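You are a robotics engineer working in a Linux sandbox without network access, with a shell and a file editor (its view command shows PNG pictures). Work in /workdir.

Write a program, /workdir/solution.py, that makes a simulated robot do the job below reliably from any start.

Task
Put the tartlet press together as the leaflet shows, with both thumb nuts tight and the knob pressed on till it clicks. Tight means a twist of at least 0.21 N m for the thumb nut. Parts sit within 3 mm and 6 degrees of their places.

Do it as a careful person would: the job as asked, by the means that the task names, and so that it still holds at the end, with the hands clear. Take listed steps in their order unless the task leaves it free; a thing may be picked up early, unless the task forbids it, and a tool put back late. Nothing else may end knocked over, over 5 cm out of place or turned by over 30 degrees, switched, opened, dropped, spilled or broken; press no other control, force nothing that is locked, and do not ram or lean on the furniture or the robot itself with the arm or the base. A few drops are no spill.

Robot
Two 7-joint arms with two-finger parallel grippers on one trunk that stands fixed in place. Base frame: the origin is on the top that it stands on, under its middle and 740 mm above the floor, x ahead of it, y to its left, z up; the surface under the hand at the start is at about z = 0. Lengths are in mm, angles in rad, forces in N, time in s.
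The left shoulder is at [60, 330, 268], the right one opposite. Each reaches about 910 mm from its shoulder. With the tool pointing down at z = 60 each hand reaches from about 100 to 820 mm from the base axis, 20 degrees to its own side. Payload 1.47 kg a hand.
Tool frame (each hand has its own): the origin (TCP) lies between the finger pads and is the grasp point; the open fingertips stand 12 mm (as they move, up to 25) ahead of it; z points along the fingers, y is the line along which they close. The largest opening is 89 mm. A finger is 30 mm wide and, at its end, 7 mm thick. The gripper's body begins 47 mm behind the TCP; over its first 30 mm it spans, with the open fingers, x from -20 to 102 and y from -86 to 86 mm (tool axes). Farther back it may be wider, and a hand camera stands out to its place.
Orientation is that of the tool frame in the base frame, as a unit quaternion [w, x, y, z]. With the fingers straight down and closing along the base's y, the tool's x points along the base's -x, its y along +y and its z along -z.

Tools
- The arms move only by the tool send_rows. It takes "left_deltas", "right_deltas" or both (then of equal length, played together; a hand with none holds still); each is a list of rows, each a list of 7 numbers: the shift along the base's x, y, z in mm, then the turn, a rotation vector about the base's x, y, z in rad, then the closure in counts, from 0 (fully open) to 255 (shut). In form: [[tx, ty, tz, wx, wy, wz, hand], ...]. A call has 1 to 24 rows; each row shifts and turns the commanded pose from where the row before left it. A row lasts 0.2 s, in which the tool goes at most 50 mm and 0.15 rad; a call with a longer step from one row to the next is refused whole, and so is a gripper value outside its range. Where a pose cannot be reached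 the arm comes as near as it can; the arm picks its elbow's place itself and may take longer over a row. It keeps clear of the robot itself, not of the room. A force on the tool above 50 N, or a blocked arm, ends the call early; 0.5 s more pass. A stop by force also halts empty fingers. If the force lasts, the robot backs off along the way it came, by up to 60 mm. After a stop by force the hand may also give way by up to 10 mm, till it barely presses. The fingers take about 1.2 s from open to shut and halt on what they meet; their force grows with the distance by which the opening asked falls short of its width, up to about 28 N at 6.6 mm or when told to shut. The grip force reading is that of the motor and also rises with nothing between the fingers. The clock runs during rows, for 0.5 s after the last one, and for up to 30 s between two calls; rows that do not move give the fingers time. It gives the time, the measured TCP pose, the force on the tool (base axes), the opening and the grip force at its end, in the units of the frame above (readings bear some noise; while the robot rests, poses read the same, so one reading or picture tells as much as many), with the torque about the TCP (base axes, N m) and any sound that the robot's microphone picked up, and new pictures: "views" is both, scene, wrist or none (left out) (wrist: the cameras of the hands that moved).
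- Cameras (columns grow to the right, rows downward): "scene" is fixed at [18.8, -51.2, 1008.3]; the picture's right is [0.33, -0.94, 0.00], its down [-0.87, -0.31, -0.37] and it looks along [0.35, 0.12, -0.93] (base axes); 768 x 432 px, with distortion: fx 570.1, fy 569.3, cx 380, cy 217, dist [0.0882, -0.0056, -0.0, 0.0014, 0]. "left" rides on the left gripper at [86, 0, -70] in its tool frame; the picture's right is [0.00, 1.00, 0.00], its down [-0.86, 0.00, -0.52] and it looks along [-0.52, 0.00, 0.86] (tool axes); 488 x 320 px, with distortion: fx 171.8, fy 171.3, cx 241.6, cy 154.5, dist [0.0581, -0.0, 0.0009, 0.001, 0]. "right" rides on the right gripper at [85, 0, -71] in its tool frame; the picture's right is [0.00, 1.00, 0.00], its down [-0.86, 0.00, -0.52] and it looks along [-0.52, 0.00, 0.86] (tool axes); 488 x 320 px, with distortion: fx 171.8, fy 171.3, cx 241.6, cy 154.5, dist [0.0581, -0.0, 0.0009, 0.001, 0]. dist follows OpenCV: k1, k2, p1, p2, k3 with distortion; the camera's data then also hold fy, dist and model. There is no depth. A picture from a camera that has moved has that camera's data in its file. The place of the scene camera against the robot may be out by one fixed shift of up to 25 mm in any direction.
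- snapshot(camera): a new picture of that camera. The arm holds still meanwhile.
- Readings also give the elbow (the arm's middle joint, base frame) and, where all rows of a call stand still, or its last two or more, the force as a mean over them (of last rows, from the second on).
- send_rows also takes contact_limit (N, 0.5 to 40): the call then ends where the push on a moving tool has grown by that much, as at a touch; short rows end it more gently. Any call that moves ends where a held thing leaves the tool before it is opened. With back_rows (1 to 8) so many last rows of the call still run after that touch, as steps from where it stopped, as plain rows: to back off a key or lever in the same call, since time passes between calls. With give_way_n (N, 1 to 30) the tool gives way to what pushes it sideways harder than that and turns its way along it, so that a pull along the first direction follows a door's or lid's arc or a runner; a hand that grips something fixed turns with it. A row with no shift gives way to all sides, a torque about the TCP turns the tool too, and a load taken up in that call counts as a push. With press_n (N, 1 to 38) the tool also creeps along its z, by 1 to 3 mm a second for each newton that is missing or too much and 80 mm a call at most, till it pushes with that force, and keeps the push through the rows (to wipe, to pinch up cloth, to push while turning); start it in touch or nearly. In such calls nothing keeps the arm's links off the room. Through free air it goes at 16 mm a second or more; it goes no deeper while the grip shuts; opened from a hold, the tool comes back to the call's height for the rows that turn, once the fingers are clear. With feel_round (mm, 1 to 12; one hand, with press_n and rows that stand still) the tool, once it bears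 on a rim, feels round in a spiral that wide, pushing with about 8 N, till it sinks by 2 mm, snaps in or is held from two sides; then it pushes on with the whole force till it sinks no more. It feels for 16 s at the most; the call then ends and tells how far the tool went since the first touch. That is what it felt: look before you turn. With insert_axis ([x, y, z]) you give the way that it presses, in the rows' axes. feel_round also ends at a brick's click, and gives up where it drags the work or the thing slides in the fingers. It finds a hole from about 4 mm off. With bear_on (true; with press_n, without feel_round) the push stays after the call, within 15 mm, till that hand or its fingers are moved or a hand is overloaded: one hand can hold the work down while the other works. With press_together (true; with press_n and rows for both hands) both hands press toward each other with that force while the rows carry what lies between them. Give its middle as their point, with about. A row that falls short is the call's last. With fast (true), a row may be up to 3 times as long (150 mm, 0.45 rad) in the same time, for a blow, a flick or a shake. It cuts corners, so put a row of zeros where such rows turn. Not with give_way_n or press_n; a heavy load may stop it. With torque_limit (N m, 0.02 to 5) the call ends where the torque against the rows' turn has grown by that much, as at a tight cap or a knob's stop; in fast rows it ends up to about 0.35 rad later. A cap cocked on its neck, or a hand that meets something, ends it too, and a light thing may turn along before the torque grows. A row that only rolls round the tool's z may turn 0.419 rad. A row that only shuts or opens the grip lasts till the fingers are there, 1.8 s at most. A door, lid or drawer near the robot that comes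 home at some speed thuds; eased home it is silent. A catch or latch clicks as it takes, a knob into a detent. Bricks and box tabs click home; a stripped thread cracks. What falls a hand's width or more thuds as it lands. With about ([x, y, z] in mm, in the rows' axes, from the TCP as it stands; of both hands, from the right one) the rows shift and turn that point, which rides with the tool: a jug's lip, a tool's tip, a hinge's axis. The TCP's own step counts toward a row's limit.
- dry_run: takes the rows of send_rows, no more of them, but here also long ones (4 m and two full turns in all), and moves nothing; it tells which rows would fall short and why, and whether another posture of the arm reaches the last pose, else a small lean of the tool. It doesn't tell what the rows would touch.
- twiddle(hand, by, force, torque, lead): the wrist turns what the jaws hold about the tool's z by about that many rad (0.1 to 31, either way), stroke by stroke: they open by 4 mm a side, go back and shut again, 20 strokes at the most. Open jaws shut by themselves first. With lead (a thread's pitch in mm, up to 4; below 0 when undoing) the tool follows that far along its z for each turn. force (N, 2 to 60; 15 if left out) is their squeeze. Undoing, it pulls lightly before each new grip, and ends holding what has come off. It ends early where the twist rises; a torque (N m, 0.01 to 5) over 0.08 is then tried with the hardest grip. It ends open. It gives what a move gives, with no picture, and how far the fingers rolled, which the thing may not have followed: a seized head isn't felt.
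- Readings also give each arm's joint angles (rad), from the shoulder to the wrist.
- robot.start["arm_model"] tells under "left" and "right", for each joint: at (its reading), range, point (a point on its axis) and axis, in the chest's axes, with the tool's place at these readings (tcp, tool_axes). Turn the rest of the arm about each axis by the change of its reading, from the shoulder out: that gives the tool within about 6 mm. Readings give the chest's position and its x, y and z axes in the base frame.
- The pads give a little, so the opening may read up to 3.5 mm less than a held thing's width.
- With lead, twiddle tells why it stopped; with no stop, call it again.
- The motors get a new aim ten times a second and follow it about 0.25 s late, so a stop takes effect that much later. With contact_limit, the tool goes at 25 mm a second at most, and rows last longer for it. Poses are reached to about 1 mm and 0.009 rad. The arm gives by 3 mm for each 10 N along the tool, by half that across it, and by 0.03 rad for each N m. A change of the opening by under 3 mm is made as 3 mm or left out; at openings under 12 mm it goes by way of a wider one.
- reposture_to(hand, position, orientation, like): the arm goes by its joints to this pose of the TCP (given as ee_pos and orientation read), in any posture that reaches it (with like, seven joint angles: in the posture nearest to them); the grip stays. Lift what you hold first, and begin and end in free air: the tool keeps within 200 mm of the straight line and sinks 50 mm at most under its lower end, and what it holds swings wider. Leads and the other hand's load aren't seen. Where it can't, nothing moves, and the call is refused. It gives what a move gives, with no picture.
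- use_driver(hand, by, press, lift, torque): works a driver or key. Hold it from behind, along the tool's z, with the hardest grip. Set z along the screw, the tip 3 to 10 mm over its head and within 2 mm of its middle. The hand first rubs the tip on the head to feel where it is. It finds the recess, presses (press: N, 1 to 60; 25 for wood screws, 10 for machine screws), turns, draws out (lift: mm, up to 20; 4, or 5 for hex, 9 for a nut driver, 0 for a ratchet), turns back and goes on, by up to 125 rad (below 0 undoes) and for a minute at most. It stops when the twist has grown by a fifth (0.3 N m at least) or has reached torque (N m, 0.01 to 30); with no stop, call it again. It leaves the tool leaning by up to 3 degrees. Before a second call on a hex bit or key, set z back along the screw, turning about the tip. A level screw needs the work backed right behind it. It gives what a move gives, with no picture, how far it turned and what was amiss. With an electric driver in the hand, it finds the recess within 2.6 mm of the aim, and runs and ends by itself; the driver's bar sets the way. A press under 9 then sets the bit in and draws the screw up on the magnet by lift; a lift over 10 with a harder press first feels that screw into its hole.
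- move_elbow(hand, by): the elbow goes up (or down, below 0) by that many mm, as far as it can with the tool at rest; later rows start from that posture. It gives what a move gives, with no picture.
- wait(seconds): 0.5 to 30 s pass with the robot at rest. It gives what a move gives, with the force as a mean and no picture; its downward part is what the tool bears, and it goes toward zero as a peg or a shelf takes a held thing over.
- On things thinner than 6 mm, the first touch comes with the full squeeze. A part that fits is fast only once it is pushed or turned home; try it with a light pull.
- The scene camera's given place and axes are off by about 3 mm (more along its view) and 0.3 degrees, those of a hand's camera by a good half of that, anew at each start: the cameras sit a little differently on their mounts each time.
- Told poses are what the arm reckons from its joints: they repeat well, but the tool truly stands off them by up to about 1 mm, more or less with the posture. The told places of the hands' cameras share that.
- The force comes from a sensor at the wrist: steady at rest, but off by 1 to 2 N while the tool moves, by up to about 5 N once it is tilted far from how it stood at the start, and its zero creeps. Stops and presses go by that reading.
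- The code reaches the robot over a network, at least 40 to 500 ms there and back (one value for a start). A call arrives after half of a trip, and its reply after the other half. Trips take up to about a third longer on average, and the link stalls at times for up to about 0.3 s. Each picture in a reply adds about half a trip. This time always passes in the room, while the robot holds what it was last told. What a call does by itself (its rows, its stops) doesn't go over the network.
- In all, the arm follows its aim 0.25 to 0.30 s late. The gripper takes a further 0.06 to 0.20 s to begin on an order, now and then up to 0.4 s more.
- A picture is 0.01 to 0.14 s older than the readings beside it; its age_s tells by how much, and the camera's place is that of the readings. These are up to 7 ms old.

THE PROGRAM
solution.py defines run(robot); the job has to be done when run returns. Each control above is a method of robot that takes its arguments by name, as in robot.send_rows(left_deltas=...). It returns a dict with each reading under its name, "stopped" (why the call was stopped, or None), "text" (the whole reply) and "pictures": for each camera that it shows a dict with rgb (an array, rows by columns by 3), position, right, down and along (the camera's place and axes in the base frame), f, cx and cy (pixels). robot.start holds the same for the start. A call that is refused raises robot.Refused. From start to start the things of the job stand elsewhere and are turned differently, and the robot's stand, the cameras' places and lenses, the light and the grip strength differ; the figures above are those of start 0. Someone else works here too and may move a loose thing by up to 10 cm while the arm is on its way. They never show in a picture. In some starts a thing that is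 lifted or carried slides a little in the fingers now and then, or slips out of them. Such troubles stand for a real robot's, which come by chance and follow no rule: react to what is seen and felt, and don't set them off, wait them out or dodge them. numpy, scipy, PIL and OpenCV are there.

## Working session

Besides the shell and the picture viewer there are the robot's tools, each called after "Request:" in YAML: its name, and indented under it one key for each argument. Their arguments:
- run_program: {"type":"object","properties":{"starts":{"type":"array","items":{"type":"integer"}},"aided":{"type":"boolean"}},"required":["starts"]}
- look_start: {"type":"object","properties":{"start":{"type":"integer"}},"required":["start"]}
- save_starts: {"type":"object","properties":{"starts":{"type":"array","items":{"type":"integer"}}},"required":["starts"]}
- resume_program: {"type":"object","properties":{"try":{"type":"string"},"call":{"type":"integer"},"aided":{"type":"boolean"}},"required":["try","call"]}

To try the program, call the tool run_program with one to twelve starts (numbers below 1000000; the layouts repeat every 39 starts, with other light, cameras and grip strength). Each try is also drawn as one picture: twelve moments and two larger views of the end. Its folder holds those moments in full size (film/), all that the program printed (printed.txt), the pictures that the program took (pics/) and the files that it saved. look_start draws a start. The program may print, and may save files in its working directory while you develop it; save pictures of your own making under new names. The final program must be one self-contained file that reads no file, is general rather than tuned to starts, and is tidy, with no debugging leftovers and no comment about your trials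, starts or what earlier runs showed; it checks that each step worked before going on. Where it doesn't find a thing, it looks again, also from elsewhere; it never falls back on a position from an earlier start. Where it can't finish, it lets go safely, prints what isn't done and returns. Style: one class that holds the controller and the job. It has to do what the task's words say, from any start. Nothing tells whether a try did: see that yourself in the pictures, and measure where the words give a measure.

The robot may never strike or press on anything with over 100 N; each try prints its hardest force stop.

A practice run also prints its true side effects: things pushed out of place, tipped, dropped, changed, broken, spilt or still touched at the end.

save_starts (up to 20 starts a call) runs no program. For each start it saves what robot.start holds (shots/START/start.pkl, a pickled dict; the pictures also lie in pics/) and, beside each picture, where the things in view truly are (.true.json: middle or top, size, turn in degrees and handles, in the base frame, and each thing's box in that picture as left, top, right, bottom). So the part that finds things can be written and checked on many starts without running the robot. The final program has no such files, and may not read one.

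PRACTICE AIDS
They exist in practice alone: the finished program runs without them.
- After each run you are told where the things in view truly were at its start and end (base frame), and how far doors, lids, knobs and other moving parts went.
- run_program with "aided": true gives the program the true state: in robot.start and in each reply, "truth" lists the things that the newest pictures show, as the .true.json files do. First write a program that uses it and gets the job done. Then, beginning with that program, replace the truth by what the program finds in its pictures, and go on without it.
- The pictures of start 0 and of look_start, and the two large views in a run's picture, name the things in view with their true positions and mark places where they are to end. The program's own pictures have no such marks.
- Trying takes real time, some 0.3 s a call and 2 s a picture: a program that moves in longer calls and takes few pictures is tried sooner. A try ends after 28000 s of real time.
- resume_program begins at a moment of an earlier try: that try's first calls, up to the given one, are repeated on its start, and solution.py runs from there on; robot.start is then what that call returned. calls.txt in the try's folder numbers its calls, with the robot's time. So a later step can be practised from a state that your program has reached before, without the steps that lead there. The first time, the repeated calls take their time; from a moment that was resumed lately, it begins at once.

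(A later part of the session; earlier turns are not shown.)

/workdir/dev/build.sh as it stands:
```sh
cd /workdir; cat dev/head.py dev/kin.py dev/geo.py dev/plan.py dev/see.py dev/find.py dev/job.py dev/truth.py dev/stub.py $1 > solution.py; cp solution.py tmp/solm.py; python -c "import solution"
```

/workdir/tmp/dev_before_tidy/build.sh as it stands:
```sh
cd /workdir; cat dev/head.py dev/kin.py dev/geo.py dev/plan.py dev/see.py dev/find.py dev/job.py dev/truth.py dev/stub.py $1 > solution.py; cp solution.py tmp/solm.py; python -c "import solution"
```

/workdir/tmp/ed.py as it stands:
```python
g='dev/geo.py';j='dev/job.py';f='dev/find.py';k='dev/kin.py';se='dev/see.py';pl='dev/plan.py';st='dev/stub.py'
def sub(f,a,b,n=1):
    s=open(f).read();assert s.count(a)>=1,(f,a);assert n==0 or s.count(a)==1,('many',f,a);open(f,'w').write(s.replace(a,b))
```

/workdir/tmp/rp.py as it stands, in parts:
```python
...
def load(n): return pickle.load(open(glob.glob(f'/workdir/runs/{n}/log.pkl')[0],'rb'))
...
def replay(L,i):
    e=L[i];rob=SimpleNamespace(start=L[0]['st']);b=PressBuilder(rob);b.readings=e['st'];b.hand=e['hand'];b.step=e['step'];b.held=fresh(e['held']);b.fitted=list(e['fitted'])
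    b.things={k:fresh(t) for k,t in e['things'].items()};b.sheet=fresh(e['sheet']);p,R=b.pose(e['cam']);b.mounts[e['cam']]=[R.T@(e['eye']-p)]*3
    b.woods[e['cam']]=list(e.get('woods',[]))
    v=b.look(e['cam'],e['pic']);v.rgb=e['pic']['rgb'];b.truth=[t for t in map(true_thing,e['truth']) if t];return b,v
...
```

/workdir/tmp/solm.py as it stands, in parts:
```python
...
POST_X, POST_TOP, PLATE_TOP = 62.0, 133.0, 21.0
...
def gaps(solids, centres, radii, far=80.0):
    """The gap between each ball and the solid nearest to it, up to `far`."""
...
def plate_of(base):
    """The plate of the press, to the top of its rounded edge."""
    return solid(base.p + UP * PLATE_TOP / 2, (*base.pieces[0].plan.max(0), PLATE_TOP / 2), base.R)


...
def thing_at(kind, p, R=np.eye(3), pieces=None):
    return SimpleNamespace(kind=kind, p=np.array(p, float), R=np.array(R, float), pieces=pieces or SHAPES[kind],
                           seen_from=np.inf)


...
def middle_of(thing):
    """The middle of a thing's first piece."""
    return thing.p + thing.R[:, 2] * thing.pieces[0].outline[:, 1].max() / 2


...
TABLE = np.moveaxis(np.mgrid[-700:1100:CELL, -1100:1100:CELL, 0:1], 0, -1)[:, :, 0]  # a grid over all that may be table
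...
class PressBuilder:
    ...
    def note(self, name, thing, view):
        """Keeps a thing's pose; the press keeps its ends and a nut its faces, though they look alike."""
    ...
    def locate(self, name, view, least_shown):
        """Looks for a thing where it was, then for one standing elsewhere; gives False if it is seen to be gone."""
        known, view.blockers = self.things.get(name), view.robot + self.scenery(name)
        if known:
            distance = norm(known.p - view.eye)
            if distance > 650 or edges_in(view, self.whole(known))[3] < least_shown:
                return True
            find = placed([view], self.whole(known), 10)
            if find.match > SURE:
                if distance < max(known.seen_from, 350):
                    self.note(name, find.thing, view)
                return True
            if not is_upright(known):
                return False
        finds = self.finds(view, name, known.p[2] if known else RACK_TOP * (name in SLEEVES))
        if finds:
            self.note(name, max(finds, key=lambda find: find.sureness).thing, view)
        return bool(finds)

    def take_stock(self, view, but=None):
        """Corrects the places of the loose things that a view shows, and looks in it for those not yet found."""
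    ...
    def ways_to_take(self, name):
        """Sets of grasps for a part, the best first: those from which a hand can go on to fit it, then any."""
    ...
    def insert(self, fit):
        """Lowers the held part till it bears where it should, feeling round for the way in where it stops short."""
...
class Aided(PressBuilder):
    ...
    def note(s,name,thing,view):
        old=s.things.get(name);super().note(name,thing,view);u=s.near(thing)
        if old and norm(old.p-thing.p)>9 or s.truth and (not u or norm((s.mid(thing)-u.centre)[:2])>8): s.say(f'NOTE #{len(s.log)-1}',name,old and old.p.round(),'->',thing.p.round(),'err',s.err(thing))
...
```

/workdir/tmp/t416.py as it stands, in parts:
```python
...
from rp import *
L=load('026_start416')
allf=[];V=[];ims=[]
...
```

```bash
cd /workdir; cat > tmp/e1.py <<'E'
import sys;sys.path.insert(0,'tmp')
from ed import *
sub(j,"""        self.note(name, max(finds, key=lambda find: find.sureness).thing, view)
        height = 280 if""","""        self.note(name, max(finds, key=lambda find: find.sureness).thing, view)
        if name != 'base' and gaps([plate_of(self.things['base'])], middle_of(self.things[name]), 0) < 15:
            floors.add(PLATE_TOP)  # what seems to lie against the plate may lie on its edge
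        height = 280 if""")
E
python tmp/e1.py; sh dev/build.sh; cat > tmp/t416b.py <<'E'
import sys;sys.path.insert(0,'tmp')
from rp import *
L=load('026_start416')
b,v=replay(L,74)
t=thing_at('ring',(342,24,21));b.things['ring']=t
print(gaps([plate_of(b.things['base'])], middle_of(t), 0))
for e in L[:20]:
    pass
b.bare=norm(TABLE-(350,0,0),axis=-1)<350
for plans in b.ways_to_take('ring'):
    p=min(plans,key=lambda p:p.cost);print(len(plans),p.hand,p.cost,p.p,p.rise)
E
python tmp/t416b.py; grep -c . runs/026_start416/calls.txt; grep -n "83[5-9]\." runs/026_start416/calls.txt | cut -c1-150 | head
```

```text
5.250000000000007
232 left 1.1430994498026754 [341.77  23.6   51.77] 190.0
185 right 1.6294924668814539 [341.77  23.6   51.77] 190.0
455 left 1.0637989316133083 [341.6   23.32  52.32] 190.0
314 right 1.480862148825686 [341.91  23.67  51.39] 190.0
505 left 2.163798931613308 [341.6   23.32  52.32] 25.0
587 right 2.481544606985783 [339.93  20.42  52.61] 25.0
1895
436:436 835.0 s send_rows
437:437 837.2 s reposture_to
438:438 838.4 s send_rows
908:908 1836.7 s reposture_to
909:909 1838.0 s send_rows
910:910 1838.5 s snapshot
1383:1383 2837.2 s reposture_to
1858:1858 3836.3 s reposture_to
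```

Request:
run_program:
  starts: [416,426,427,428]
  aided: true

```text
start 416: the program ran to its end; ended at 1452 s after 747 calls; force stops 0; side effects: none; picture: runs/027_start416/film.png
truly, at the start (base frame, mm): tartlet press base middle [353.0, 82.0, 67.0], turned 144.0 degrees; press die middle [187.0, 186.0, 12.0], turned 164.0 degrees; fluted tartlet tin middle [271.0, 371.0, 11.0], turned 7.0 degrees; press punch middle [298.0, 251.0, 58.0], turned -70.0 degrees; spacer sleeve middle [512.0, 343.0, 52.0], turned -157.0 degrees; spacer sleeve middle [438.0, 312.0, 52.0], turned -157.0 degrees; press bridge middle [324.0, -189.0, 8.0], turned -59.0 degrees; guide bush middle [-44.0, -130.0, 12.0], turned 81.0 degrees; stop ring middle [149.0, -134.0, 5.0], turned 170.0 degrees; thumb nut middle [146.0, -45.0, 7.0], turned 55.0 degrees; thumb nut middle [-60.0, -63.0, 7.0], turned -59.0 degrees; palm knob middle [106.0, 3.0, 18.0], turned 96.0 degrees; peg rack middle [475.0, 328.0, 17.0], turned -157.0 degrees; leaflet middle [613.0, -8.0, 133.0], turned -132.0 degrees
truly, at the end (base frame, mm): tartlet press base middle [353.0, 82.0, 67.0], turned 144.0 degrees; press die middle [352.0, 81.0, 33.0], turned 89.0 degrees; fluted tartlet tin middle [352.0, 82.0, 44.0], turned -129.0 degrees; press punch middle [352.0, 83.0, 93.0], turned -53.0 degrees; spacer sleeve middle [403.0, 45.0, 61.0], turned 158.0 degrees; spacer sleeve middle [302.0, 118.0, 61.0], turned 156.0 degrees; guide bush middle [353.0, 83.0, 117.0], turned 97.0 degrees
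bridge: the bridge is not where it was
ring: the part slipped out of the fingers

start 426: the program ran to its end; ended at 937 s after 513 calls; force stops 0; side effects: none; picture: runs/027_start426/film.png
truly, at the start (base frame, mm): tartlet press base middle [319.0, -291.0, 67.0], turned 30.0 degrees; press die middle [158.0, -249.0, 12.0], turned -32.0 degrees; fluted tartlet tin middle [285.0, -496.0, 11.0], turned -113.0 degrees; press punch middle [463.0, -206.0, 58.0], turned 97.0 degrees; spacer sleeve middle [561.0, -477.0, 52.0], turned 152.0 degrees; spacer sleeve middle [490.0, -439.0, 52.0], turned 152.0 degrees; press bridge middle [32.0, -188.0, 8.0], turned -48.0 degrees; guide bush middle [-68.0, -95.0, 12.0], turned 120.0 degrees; stop ring middle [257.0, -73.0, 5.0], turned 5.0 degrees; thumb nut middle [123.0, 54.0, 7.0], turned 63.0 degrees; thumb nut middle [181.0, -400.0, 7.0], turned 156.0 degrees; palm knob middle [-94.0, -256.0, 18.0], turned 123.0 degrees; leaflet middle [179.0, -608.0, 133.0], turned 134.0 degrees; peg rack middle [525.0, -458.0, 17.0], turned 152.0 degrees
truly, at the end (base frame, mm): tartlet press base middle [319.0, -291.0, 67.0], turned 30.0 degrees; press die middle [319.0, -291.0, 33.0], turned -167.0 degrees; fluted tartlet tin middle [319.0, -291.0, 44.0], turned -98.0 degrees; press punch middle [319.0, -292.0, 93.0], turned 143.0 degrees; spacer sleeve middle [265.0, -321.0, 61.0], turned -118.0 degrees; spacer sleeve middle [372.0, -260.0, 61.0], turned -148.0 degrees; press bridge middle [319.0, -291.0, 109.0], turned 30.0 degrees; guide bush middle [319.0, -292.0, 117.0], turned 32.0 degrees; stop ring middle [319.0, -292.0, 134.0], turned -3.0 degrees; thumb nut middle [265.0, -322.0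, 124.0], turned 83.0 degrees; thumb nut middle [373.0, -260.0, 124.0], turned -143.0 degrees; palm knob middle [319.0, -292.0, 157.0], turned -148.0 degrees

start 427: the program ran to its end; ended at 699 s after 491 calls; force stops 0; side effects: none; picture: runs/027_start427/film.png
truly, at the start (base frame, mm): tartlet press base middle [382.0, 222.0, 67.0], turned -4.0 degrees; press die middle [365.0, 77.0, 12.0], turned 59.0 degrees; fluted tartlet tin middle [363.0, 410.0, 11.0], turned -127.0 degrees; press punch middle [368.0, 524.0, 58.0], turned -32.0 degrees; spacer sleeve middle [171.0, 534.0, 52.0], turned -77.0 degrees; press bridge middle [423.0, -43.0, 8.0], turned 5.0 degrees; guide bush middle [238.0, 228.0, 12.0], turned 19.0 degrees; stop ring middle [258.0, -243.0, 5.0], turned 137.0 degrees; thumb nut middle [158.0, -109.0, 7.0], turned -77.0 degrees; thumb nut middle [233.0, 96.0, 7.0], turned -48.0 degrees; palm knob middle [153.0, 77.0, 18.0], turned 40.0 degrees; leaflet middle [636.0, 343.0, 133.0], turned -88.0 degrees; peg rack middle [181.0, 495.0, 17.0], turned -77.0 degrees
truly, at the end (base frame, mm): tartlet press base middle [382.0, 222.0, 67.0], turned -4.0 degrees; press die middle [383.0, 222.0, 33.0], turned 29.0 degrees; fluted tartlet tin middle [383.0, 222.0, 44.0], turned -141.0 degrees; press punch middle [383.0, 222.0, 93.0], turned -77.0 degrees; spacer sleeve middle [319.0, 226.0, 61.0], turned -97.0 degrees; press bridge middle [382.0, 222.0, 109.0], turned -4.0 degrees; guide bush middle [382.0, 222.0, 117.0], turned -26.0 degrees; stop ring middle [382.0, 222.0, 134.0], turned -177.0 degrees; thumb nut middle [320.0, 226.0, 124.0], turned -1.0 degrees; thumb nut middle [444.0, 218.0, 124.0],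 turned -89.0 degrees; palm knob middle [383.0, 222.0, 157.0], turned 25.0 degrees
nut 2: the nut 2 has moved

start 428: the program ran to its end; ended at 837 s after 529 calls; force stops 0; side effects: none; picture: runs/027_start428/film.png
truly, at the start (base frame, mm): tartlet press base middle [343.0, 151.0, 67.0], turned 17.0 degrees; press die middle [206.0, 289.0, 12.0], turned -154.0 degrees; fluted tartlet tin middle [120.0, 448.0, 11.0], turned 15.0 degrees; press punch middle [119.0, 144.0, 58.0], turned -7.0 degrees; spacer sleeve middle [270.0, 491.0, 52.0], turned -84.0 degrees; spacer sleeve middle [278.0, 411.0, 52.0], turned -84.0 degrees; press bridge middle [403.0, -157.0, 8.0], turned 68.0 degrees; guide bush middle [309.0, -358.0, 12.0], turned -24.0 degrees; stop ring middle [316.0, 26.0, 5.0], turned 117.0 degrees; thumb nut middle [179.0, 170.0, 7.0], turned 177.0 degrees; thumb nut middle [193.0, 91.0, 7.0], turned -138.0 degrees; palm knob middle [151.0, -196.0, 18.0], turned 151.0 degrees; leaflet middle [624.0, 228.0, 133.0], turned -95.0 degrees; peg rack middle [274.0, 451.0, 17.0], turned -84.0 degrees
truly, at the end (base frame, mm): tartlet press base middle [343.0, 151.0, 67.0], turned 17.0 degrees; press die middle [343.0, 151.0, 33.0], turned -124.0 degrees; fluted tartlet tin middle [343.0, 152.0, 44.0], turned -105.0 degrees; press punch middle [344.0, 152.0, 93.0], turned 22.0 degrees; spacer sleeve middle [403.0, 170.0, 61.0], turned 135.0 degrees; spacer sleeve middle [284.0, 133.0, 61.0], turned -146.0 degrees; press bridge middle [343.0, 151.0, 109.0], turned 17.0 degrees; guide bush middle [344.0, 152.0, 117.0], turned -22.0 degrees; stop ring middle [344.0, 152.0, 134.0], turned 162.0 degrees; thumb nut middle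 [402.0, 170.0, 124.0], turned -58.0 degrees; thumb nut middle [284.0, 133.0, 124.0], turned 117.0 degrees; palm knob middle [344.0, 152.0, 157.0], turned 151.0 degrees
sleeve 2: the part slipped out of the fingers
```

```bash
cd /workdir; cut -c1-170 runs/027_start416/notes.txt | sed -n '/take ring/,$p' | grep -v ' plan ' | head -50
```

```text
[878|89] >> take ring
[886|91]   check #73 ring z 218 err [0.4, -0.6] 
[892|91]   check #74 ring z 72 err [1.0, -0.4] 
[899|91]     {'contact_limit': 4} [ 149.4 -134.3   26.8] F [-0.1 -0.5 -0.3] w 40.8  
[899|91]   check #75 ring z 27 err [1.3, -0.2] 
[908|91] >> fit ring
[910|92]     {} [338.8  48.2 236.4] F [-0.1 -0.4 -0.6] w 0.0 stopped (left hand): the held thing left the tool; the commanded pose is now the measured one {'heard': 'thud
[910|92] TROUBLE fit the part slipped out of the fingers
[911|92] >> search ring
[917|92] HOME #76 ring False 0.0 shown 0.9 true [ -11.4  -55.5 -107.7]
[926|93] HOME #77 ring False 0.0 shown 0.89 true [ -11.4  -55.5 -107.7]
[932|93] HOME #78 ring False 0.0 shown 0.86 true [ -11.4  -55.5 -107.7]
[938|94] HOME #79 ring False -0.02 shown 0.84 true [ -11.4  -55.5 -107.7]
[947|94] HOME #80 ring False 0.0 shown 0.36 true [ -11.4  -55.5 -107.7]
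[954|95] HOME #81 ring False 0.0 shown 0.1 true [ -11.4  -55.5 -107.7]
[959|95] HOME #82 ring False 0.0 shown 0.89 true [ -11.4  -55.5 -107.7]
[963|96] HOME #83 ring False -0.15 shown 0.87 true [ -11.4  -55.5 -107.7]
[970|97] HOME #84 ring False 0.0 shown 0.0 true [ -11.4  -55.5 -107.7]
[988|104] HOME #85 ring False 0.0 shown 0.89 true [ -11.4  -55.5 -107.7]
[994|104] HOME #86 ring False 0.0 shown 0.0 true [ -11.4  -55.5 -107.7]
[1007|105] HOME #87 ring False 0.0 shown 0.0 true [ -11.4  -55.5 -107.7]
[1012|106] posture off left 0.18 [ 2.07  0.21 -2.47  2.01 -0.17  1.56  2.28] [ 1.894  0.248 -2.314  2.009 -0.134  1.553  2.241]
[1013|106] HOME #88 ring False 0.0 shown 0.0 true [ -11.4  -55.5 -107.7]
[1023|106] HOME #89 ring False 0.0 shown 0.88 true [ -11.4  -55.5 -107.7]
[1029|107] HOME #90 ring False 0.0 shown 0.0 true [ -11.4  -55.5 -107.7]
[1036|108] HOME #91 ring False 0.0 shown 0.89 true [ -11.4  -55.5 -107.7]
[1045|108] HOME #92 ring False 0.0 shown 0.89 true [ -11.4  -55.5 -107.7]
[1066|111] HOME #93 ring False 0.0 shown 0.0 true [ -11.4  -55.5 -107.7]
[1091|117] HOME #94 ring False -0.04 shown 0.84 true [ -11.4  -55.5 -107.7]
[1104|119] HOME #95 ring False 0.0 shown 0.0 true [ -11.4  -55.5 -107.7]
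[1117|121] posture off left 0.54 [ 2.74 -1.36 -0.91  1.49 -2.12  2.12  1.  ] [ 2.527 -0.951 -1.292  1.466 -1.583  1.714  1.1  ]
[1119|121] posture off left 0.69 [ 2.64 -1.34 -0.81  1.29 -2.14  1.89  0.61] [ 2.391 -0.895 -1.356  1.264 -1.449  1.429  0.693]
[1121|121] posture off left 0.24 [ 2.46 -1.06 -1.15  1.23 -1.7   1.56  0.58] [ 2.396 -0.897 -1.347  1.237 -1.461  1.391  0.585]
[1123|121] posture off left 0.49 [ 2.54 -1.22 -0.94  1.2  -1.95  1.68  0.46] [ 2.386 -0.918 -1.353  1.192 -1.457  1.368  0.501]
[1128|121] HOME #96 ring False 0.0 shown 0.0 true [ -11.4  -55.5 -107.7]
[1133|122] HOME #97 ring False 0.0 shown 0.0 true [ -11.4  -55.5 -107.7]
[1147|125] HOME #98 ring False 0.0 shown 0.0 true [ -11.4  -55.5 -107.7]
[1164|130] HOME #99 ring False 0.0 shown 0.0 true [ -11.4  -55.5 -107.7]
[1170|131] HOME #100 ring False -0.03 shown 0.86 true [ -11.4  -55.5 -107.7]
[1177|131] HOME #101 ring False 0.0 shown 0.0 true [ -11.4  -55.5 -107.7]
[1181|132] HOME #102 ring False 0.0 shown 0.9 true [ -11.4  -55.5 -107.7]
[1187|132] HOME #103 ring False 0.0 shown 0.0 true [ -11.4  -55.5 -107.7]
[1201|133] HOME #104 ring False 0.0 shown 0.0 true [ -11.4  -55.5 -107.7]
[1209|133] HOME #105 ring False 0.0 shown 0.86 true [ -11.4  -55.5 -107.7]
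[1215|134] HOME #106 ring False 0.0 shown 0.85 true [ -11.4  -55.5 -107.7]
[1253|139] >> take ring
[1264|141]   check #111 ring z 242 err [-0.0, -1.6] 
[1270|141]   check #112 ring z 97 err [-0.5, -1.0] 
[1276|141]     {'contact_limit': 4} [339.5  25.9  51.9] F [ 0.9  0.1 -1. ] w 42.2  
[1276|141]   check #113 ring z 52 err [-0.5, -1.9] 
```

View /workdir/runs/027_start416/film.png

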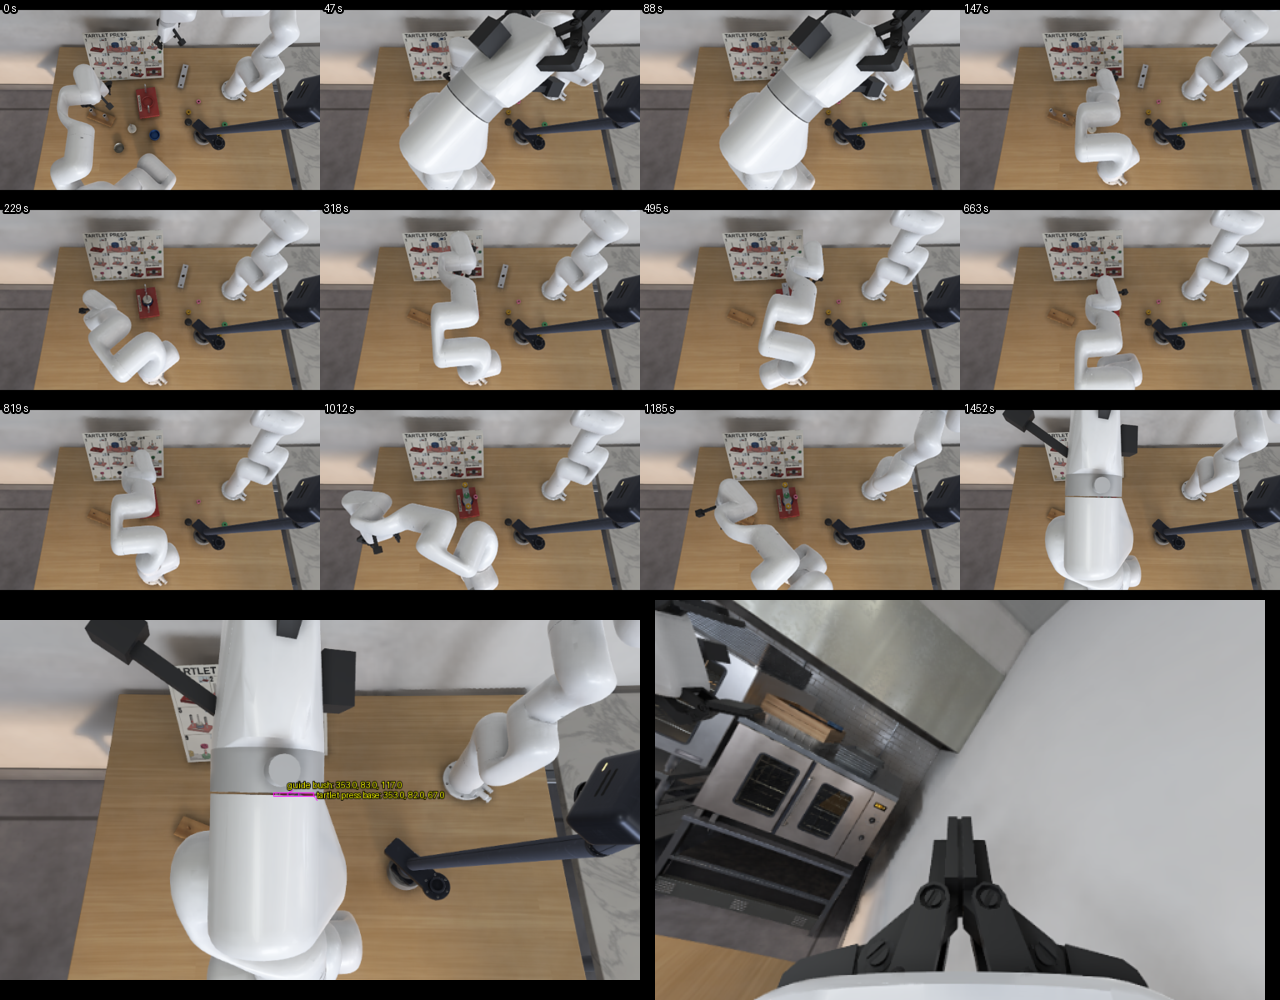

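```bash
cd /workdir; cut -c1-200 runs/027_start416/notes.txt | grep -v ' plan ' | tail -22; ls runs/027_start416/pics | tail -4; ls -la --time-style=full-iso runs/027_start4*/printed.txt runs/027_start4*/film.png | cut -c30-; python - <<'E'
import pickle
L=pickle.load(open('/workdir/runs/027_start416/log.pkl','rb')) if 0 else None
E
nproc; uptime
```

```text
[1364|152]   check #124 knob z 39 err [1.0, 0.4] 
[1373|152] >> fit knob
[1373|152] >> set_down knob
[1373|152] HELD #125 knob moved [ 1.2 -0.  -2.2] tilt 1 | err [ 2.1  0.2 -2.2] true tilt 0
[1379|153] HELD #126 knob kept [0. 0. 0.] tilt 0 | err [ 2.5  0.2 -3.5] true tilt 1
[1385|153]     {'contact_limit': 3} [305.7 -41.7  39.1] F [-0.8 -0.4  0. ] w 41.5 stopped in row 10 (right hand): the force on the tool changed by as much as was asked; the commanded pose now  {'stopp
[1390|153] >> take knob
[1396|156]   check #127 knob z 228 err [-0.5, -0.5] 
[1402|156]   check #128 knob z 82 err [0.3, -0.1] 
[1410|157]     {'contact_limit': 4} [310.  -45.4  37.4] F [ 0.  -0.6 -0.8] w 59.8  
[1410|157]   check #129 knob z 37 err [0.7, 0.3] 
[1419|157] >> fit knob
[1423|157] HELD #130 knob moved [ 0.   0.  -1.1] tilt 2 | err [ 0.7 -1.3 -0.8] true tilt 0
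[1423|158]   check #130 base z 249 err [-2.4, 0.3] yaw 0.8 
[1426|158]   check #131 base z 199 err [-1.8, 0.5] yaw 0.6 
[1433|158]     {'contact_limit': 4} [351.2  80.3 178.9] F [ 0.3 -0.8 -0.3] w 41.5 stopped in row 9 (right hand): the force on the tool changed by as much as was asked; the commanded pose now l {'stopp
[1442|159]     {'contact_limit': 4} [351.6  83.1 200.3] F [ 0.1 -0.7  0. ] w 0.0 stopped in row 8 (right hand): the force on the tool changed by as much as was asked; the commanded pose now l {'stoppe
[1444|159]     {'press_n': 12} [353.   84.9 198.9] F [-0.2 -1.6 11.2] w 0.0  {'heard': 'snap'}
[1446|159]   check #132 base z 241 err [-2.5, 0.2] yaw 0.6 
[1446|159] HOME #132 knob True 0.78 shown 1.0 true [1.5 0.8 0.3]
[1446|159] >> withdraw
[1452|159] end ['die', 'tin', 'punch', 'sleeve 1', 'sleeve 2', 'bridge', 'nut 1', 'nut 2', 'bush', 'ring', 'knob']
796_right.json
796_right.png
808_right.json
808_right.png
557 1970-01-01 00:00:00.000000000 +0000 runs/027_start416/film.png
 81 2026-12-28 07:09:25.880541090 +0000 runs/027_start416/printed.txt
433 1970-01-01 00:00:00.000000000 +0000 runs/027_start426/film.png
  0 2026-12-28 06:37:47.725193475 +0000 runs/027_start426/printed.txt
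332 1970-01-01 00:00:00.000000000 +0000 runs/027_start427/film.png
 27 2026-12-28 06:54:05.112570953 +0000 runs/027_start427/printed.txt
619 1970-01-01 00:00:00.000000000 +0000 runs/027_start428/film.png
 46 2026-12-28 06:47:07.997692367 +0000 runs/027_start428/printed.txt
2
 07:25:13 up 18:53,  0 users,  load average: 0.18, 0.11, 0.09
```

```bash
cd /workdir; sh dev/final.sh; wc -l solution.py; awk 'length>120' solution.py | wc -l; grep -n -i -E "truth|open\(|pickle|aided|debug|trial run|start [0-9]" solution.py; python -m pyflakes solution.py 2>&1 | head; cat dev/head.py dev/kin.py dev/plan.py; tail -5 solution.py; cp solution.py tmp/final_a.py
```

```text
1614 solution.py
0
python3.13: No module named pyflakes
"""Puts the tartlet press together, with the hand cameras for eyes and the wrist force for touch."""
from itertools import chain, product
from types import SimpleNamespace

import cv2
import numpy as np
from numpy.linalg import norm
from scipy import ndimage
from scipy.spatial.transform import Rotation


# Kinematics

SIDE = {'left': -1.0, 'right': 1.0}
SHOULDER = {'left': np.array([60.0, 330.0, 268.0]), 'right': np.array([60.0, -330.0, 268.0])}
LINK_STEP = np.array([(0, 0, 0), (0, 0, 0), (0, 0, 0), (52.5, 0, 293), (-77.5, 0, 342.5), (0, 0, 0), (-76, 0, 97)])
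TOOL_LENGTH = 149.8
JOINT_LOW = np.array([-3.054, -2.024, -3.054, 0.4, -3.054, -1.658, -3.054])  # the elbow is straight at 0.4
JOINT_HIGH = np.array([3.054, 2.059, 3.054, 3.159, 3.054, 3.106, 3.054])
TAME_LOW = np.array([-2.9, -1.0, -2.9, 0.55, -2.9, -1.45, -2.9])  # detours keep the elbow high and the wrist unfolded
TAME_HIGH = np.array([2.9, 1.0, 2.9, 2.9, 2.9, 2.2, 2.9])
JOINT_SWEEP = np.array([600, 600, 400, 450, 250, 300, 100])  # about how many mm a radian of each joint moves the hand
HALF_TURN = np.diag([-1.0, -1.0, 1.0])


def rot_z(a):
    c, s, o = np.cos(a), np.sin(a), np.zeros_like(a, float)
    return np.stack([c, -s, o, s, c, o, o, o, o + 1], -1).reshape(np.shape(a) + (3, 3))


def rot_y(a):
    c, s, o = np.cos(a), np.sin(a), np.zeros_like(a, float)
    return np.stack([c, o, s, o, o + 1, o, -s, o, c], -1).reshape(np.shape(a) + (3, 3))


def rot_x(a):
    return Rotation.from_rotvec((a, 0, 0)).as_matrix()


def transposed(R):
    return np.swapaxes(R, -1, -2)


def apply(R, v):
    return (R @ np.asarray(v, float)[..., None])[..., 0]


def turn_between(start, end):
    """The rotation vector that takes one set of axes to another."""
    return Rotation.from_matrix(end @ transposed(start)).as_rotvec()


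def heading(v):
    return np.arctan2(v[1], v[0])


def wrap(a, period=2 * np.pi):
    return (a + period / 2) % period - period / 2


def pointing_down(yaw, lean=0.0):
    """Tool axes with the fingers down and the camera on the side `yaw`; `lean` tips the fingers toward it."""
    return rot_z(yaw) @ np.diag([1.0, -1.0, -1.0]) @ rot_y(lean)


def link_frames(hand, q):
    """Origins and axes of the seven links and of the tool, for joint angles of shape (..., 7)."""
    q = np.asarray(q, float)
    origin = np.broadcast_to(SHOULDER[hand], q.shape[:-1] + (3,))
    axes, frames = np.eye(3), []
    for i in range(7):
        origin = origin + apply(axes, LINK_STEP[i])
        axes = axes @ (rot_y(q[..., i]) if i % 2 else rot_z(SIDE[hand] * q[..., i]))
        frames.append((origin, axes))
    return frames + [(origin + TOOL_LENGTH * axes[..., 2], axes @ HALF_TURN)]


def postures(hand, p, R, last):
    """All joint angles that put the tool at (p, R) with the last joint at `last`, and the index of their pose."""
    side = SIDE[hand]
    R6 = R @ HALF_TURN @ rot_z(-side * last)
    d = p - apply(R6, LINK_STEP[6] + [0, 0, TOOL_LENGTH]) - SHOULDER[hand]
    upper, fore = LINK_STEP[3], LINK_STEP[4]
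    with np.errstate(invalid='ignore'):
        bend = np.arccos(((d * d).sum(-1) - upper @ upper - fore @ fore) / (2 * norm(upper) * norm(fore)))
        q4 = bend + np.arctan2(upper[0], upper[2]) - np.arctan2(fore[0], fore[2])
        d4, d6 = apply(rot_y(-q4), upper) + fore, apply(transposed(R6), d)
        spread = np.arccos(d4[:, 2] / np.hypot(d6[:, 0], d6[:, 2]))
    found = []
    for sign in (1, -1):
        q6 = wrap(sign * spread - np.arctan2(d6[:, 0], d6[:, 2]))
        d5 = apply(rot_y(q6), d6)
        q5 = np.arctan2(d4[:, 1], d4[:, 0]) - np.arctan2(d5[:, 1], d5[:, 0])
        R3 = R6 @ rot_y(-q6) @ rot_z(-q5) @ rot_y(-q4)
        q1, q3 = np.arctan2(R3[:, 1, 2], R3[:, 0, 2]), np.arctan2(R3[:, 2, 1], -R3[:, 2, 0])
        q2 = np.arccos(np.clip(R3[:, 2, 2], -1, 1))
        for flip in (0, 1):
            found.append(np.stack([wrap(side * q1 + flip * np.pi), q2 * (1 - 2 * flip), wrap(side * q3 + flip * np.pi),
                                   q4, wrap(side * q5), q6, last], -1))
    q, index = np.concatenate(found), np.tile(np.arange(len(last)), 4)
    inside = joint_room(q) > 0
    return q[inside], index[inside]


def joint_room(q):
    return np.minimum(q - JOINT_LOW, JOINT_HIGH - q).min(-1)


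def follow(hand, q, p, R, steps=6):
    """The joint angles on a straight tool path to (p, R), moved as little as can be, as the arm does it."""
    p0, R0 = link_frames(hand, q)[7]
    turn, path = turn_between(R0, R), []
    for k in np.linspace(0, 1, steps + 1)[1:]:
        aim_p, aim_R = p0 + k * (p - p0), Rotation.from_rotvec(k * turn).as_matrix() @ R0
        for _ in range(2):
            frames = link_frames(hand, q)
            tool_p, tool_R = frames[7]
            origins, links = zip(*frames[:7])
            axis = np.stack([link[..., 1] if i % 2 else SIDE[hand] * link[..., 2] for i, link in enumerate(links)], -2)
            arm = tool_p[..., None, :] - np.stack(origins, -2)
            J = np.concatenate([np.cross(axis, arm) / 300, axis], -1)
            miss = np.concatenate([(aim_p - tool_p) / 300, turn_between(tool_R, aim_R)], -1)
            q = q + apply(J, np.linalg.solve(transposed(J) @ J + 1e-4 * np.eye(6), miss[..., None])[..., 0])
        path.append(q)
    return np.stack(path, -2)


# Planning

def clearances(p, R, opening, solids, shift):
    """The least gap between the solids and a hand that goes by its shift from each of the poses (p, R)."""
    balls, line = hand_balls(opening), np.linspace(p, p + shift, 12, axis=1)
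    return gaps(solids, line[:, :, None] + (balls[:, :3] @ transposed(R))[:, None], balls[:, 3]).min((1, 2))


def approaches(hand, p, R, opening, solids, least, most, slant=0):
    """Postures from which the hand can go straight down to one of the poses (p, R), over `least` to `most` mm.

    With a slant, a hand that leans also comes forward as it goes down."""
    balls, ways = hand_balls(opening), UP - R[:, :, 2] * (slant, slant, 0)
    rises = np.r_[np.linspace(0, least, int(least // 45) + 2), np.arange(least + 40, most + 20, 40)]
    needed = int(least // 45) + 2
    room = clearances(p, R, opening, solids, least * ways)
    pose = np.repeat(np.flatnonzero(room > 0.5), 24)
    q, index = postures(hand, p[pose], R[pose], np.resize(np.linspace(-2.76, 2.76, 24), len(pose)))
    pose = pose[index]
    gap = arm_clearance(hand, q, PALM_BALLS, solids)
    keep = (gap > 0) & (joint_room(q) > 0.12)
    q, pose, gap = q[keep], pose[keep], gap[keep]
    top, rise, slack, going = q.copy(), np.zeros(len(q)), joint_room(q), np.arange(len(q))
    for k, height in enumerate(rises[1:], 1):
        if not len(going):
            break
        aim = (p + height * ways)[pose[going]]
        step = follow(hand, top[going], aim, R[pose[going]], 1)[:, 0]
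        free = arm_clearance(hand, step, PALM_BALLS if k < needed else balls, solids)
        smooth = (np.abs(step - top[going]).max(-1) < 0.45) & (norm(link_frames(hand, step)[7][0] - aim, axis=-1) < 1.5)
        good = smooth & (free > (0 if k < needed else np.minimum(gap[going], 15))) & (joint_room(step) > 0.12)
        going = going[good]
        top[going], rise[going] = step[good], height
        gap[going], slack[going] = np.minimum(gap[going], free[good]), np.minimum(slack[going], joint_room(step[good]))
    elbow = link_frames(hand, q)[3][0][:, 2]
    cost = 8 / (room[pose] + 2) + 25 / (gap + 6) + 0.25 / slack + (most - rise) / 150 - elbow / 250 + 0.3 / q[:, 3]
    cost += 0.1 * np.abs(q[:, [2, 4]]).sum(1) + (q[:, 5] < 0.2)
    return [SimpleNamespace(hand=hand, p=p[k], R=R[k], way=ways[k], q=q[i], top=top[i], rise=rise[i], cost=cost[i])
            for i, k in enumerate(pose) if rise[i] >= least]


def free_turn(hand, q, pivot, opening, solids, way):
    """How far each posture can swing its hand about an upright axis through `pivot`; `way` is -1 for clockwise."""
    q, angle, going = q.copy(), np.zeros(len(q)), np.arange(len(q))
    (p, R), balls = link_frames(hand, q)[7], hand_balls(opening) - (0, 0, 4, 0)
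    for turn in np.arange(0.2, 5.7, 0.2):
        if len(going):
            swing = rot_z(way * turn)
            q[going] = follow(hand, q[going], pivot + (p[going] - pivot) @ swing.T, swing @ R[going], 1)[:, 0]
            going = going[(arm_clearance(hand, q[going], balls, solids) > 3) & (joint_room(q[going]) > 0.25)]
            angle[going] = turn
    return angle


def route(hand, start, goal, balls, solids, random, tries=700, headroom=np.inf):
    """Postures that lead from start to goal by straight joint moves, or None. Grows a tree from each end.

    The tool keeps off the table, and goes no more than `headroom` above the higher end."""
    ends = np.array([start, goal])
    allowed = np.minimum(arm_clearance(hand, ends, balls, solids), 20) - 2
    heights = link_frames(hand, ends)[7][0][:, 2]
    low, high = min(heights.min() - 25, 160), heights.max() + headroom

    def advance(a, b):
        """The farthest posture on the way from a to b that can be got to, and whether it is b."""
        q = np.linspace(a, b, int(norm((b - a) * JOINT_SWEEP) / 16) + 3)[1:]
        need = np.minimum((allowed + 25 * norm(q[:, None] - ends, axis=-1)).min(-1), 20)
        height = link_frames(hand, q)[7][0][:, 2]
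        blocked = np.flatnonzero((arm_clearance(hand, q, balls, solids) < need) | (height < low) | (height > high))
        return (b, True) if not len(blocked) else (q[blocked[0] - 3] if blocked[0] > 2 else None, False)

    def grow(tree, aim):
        path = min(tree, key=lambda path: norm((path[-1] - aim) * JOINT_SWEEP))
        q, there = advance(path[-1], aim)
        if q is None:
            return None, False
        tree.append(path + [q])
        return tree[-1], there

    if advance(start, goal)[1]:
        return [goal]
    trees, tame = ([[start]], [[goal]]), (np.minimum(ends.min(0), TAME_LOW), np.maximum(ends.max(0), TAME_HIGH))
    for k in range(tries):
        aim = start + random.uniform() * (goal - start) + random.normal(0, min(0.25 + k / 100, 1.3), 7)
        first = grow(trees[k % 2], np.clip(aim, *tame))[0]
        second, met = grow(trees[1 - k % 2], first[-1]) if first else (None, False)
        if met:
            path = (first + second[-2::-1])[::1 - 2 * (k % 2)]
            break
    else:
        return None
    for _ in range(4):
        dense, path = [path[0]] + [q for a, b in zip(path, path[1:]) for q in np.linspace(a, b, 5)[1:]], [path[-1]]
        while len(dense) > 1:
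            keep = next((i for i, q in enumerate(dense[:-2]) if advance(path[-1], q)[1]), len(dense) - 2)
            path.append(dense[keep])
            dense = dense[:keep + 1]
    return path[1:]
        self.withdraw()


def run(robot):
    PressBuilder(robot).run()
```

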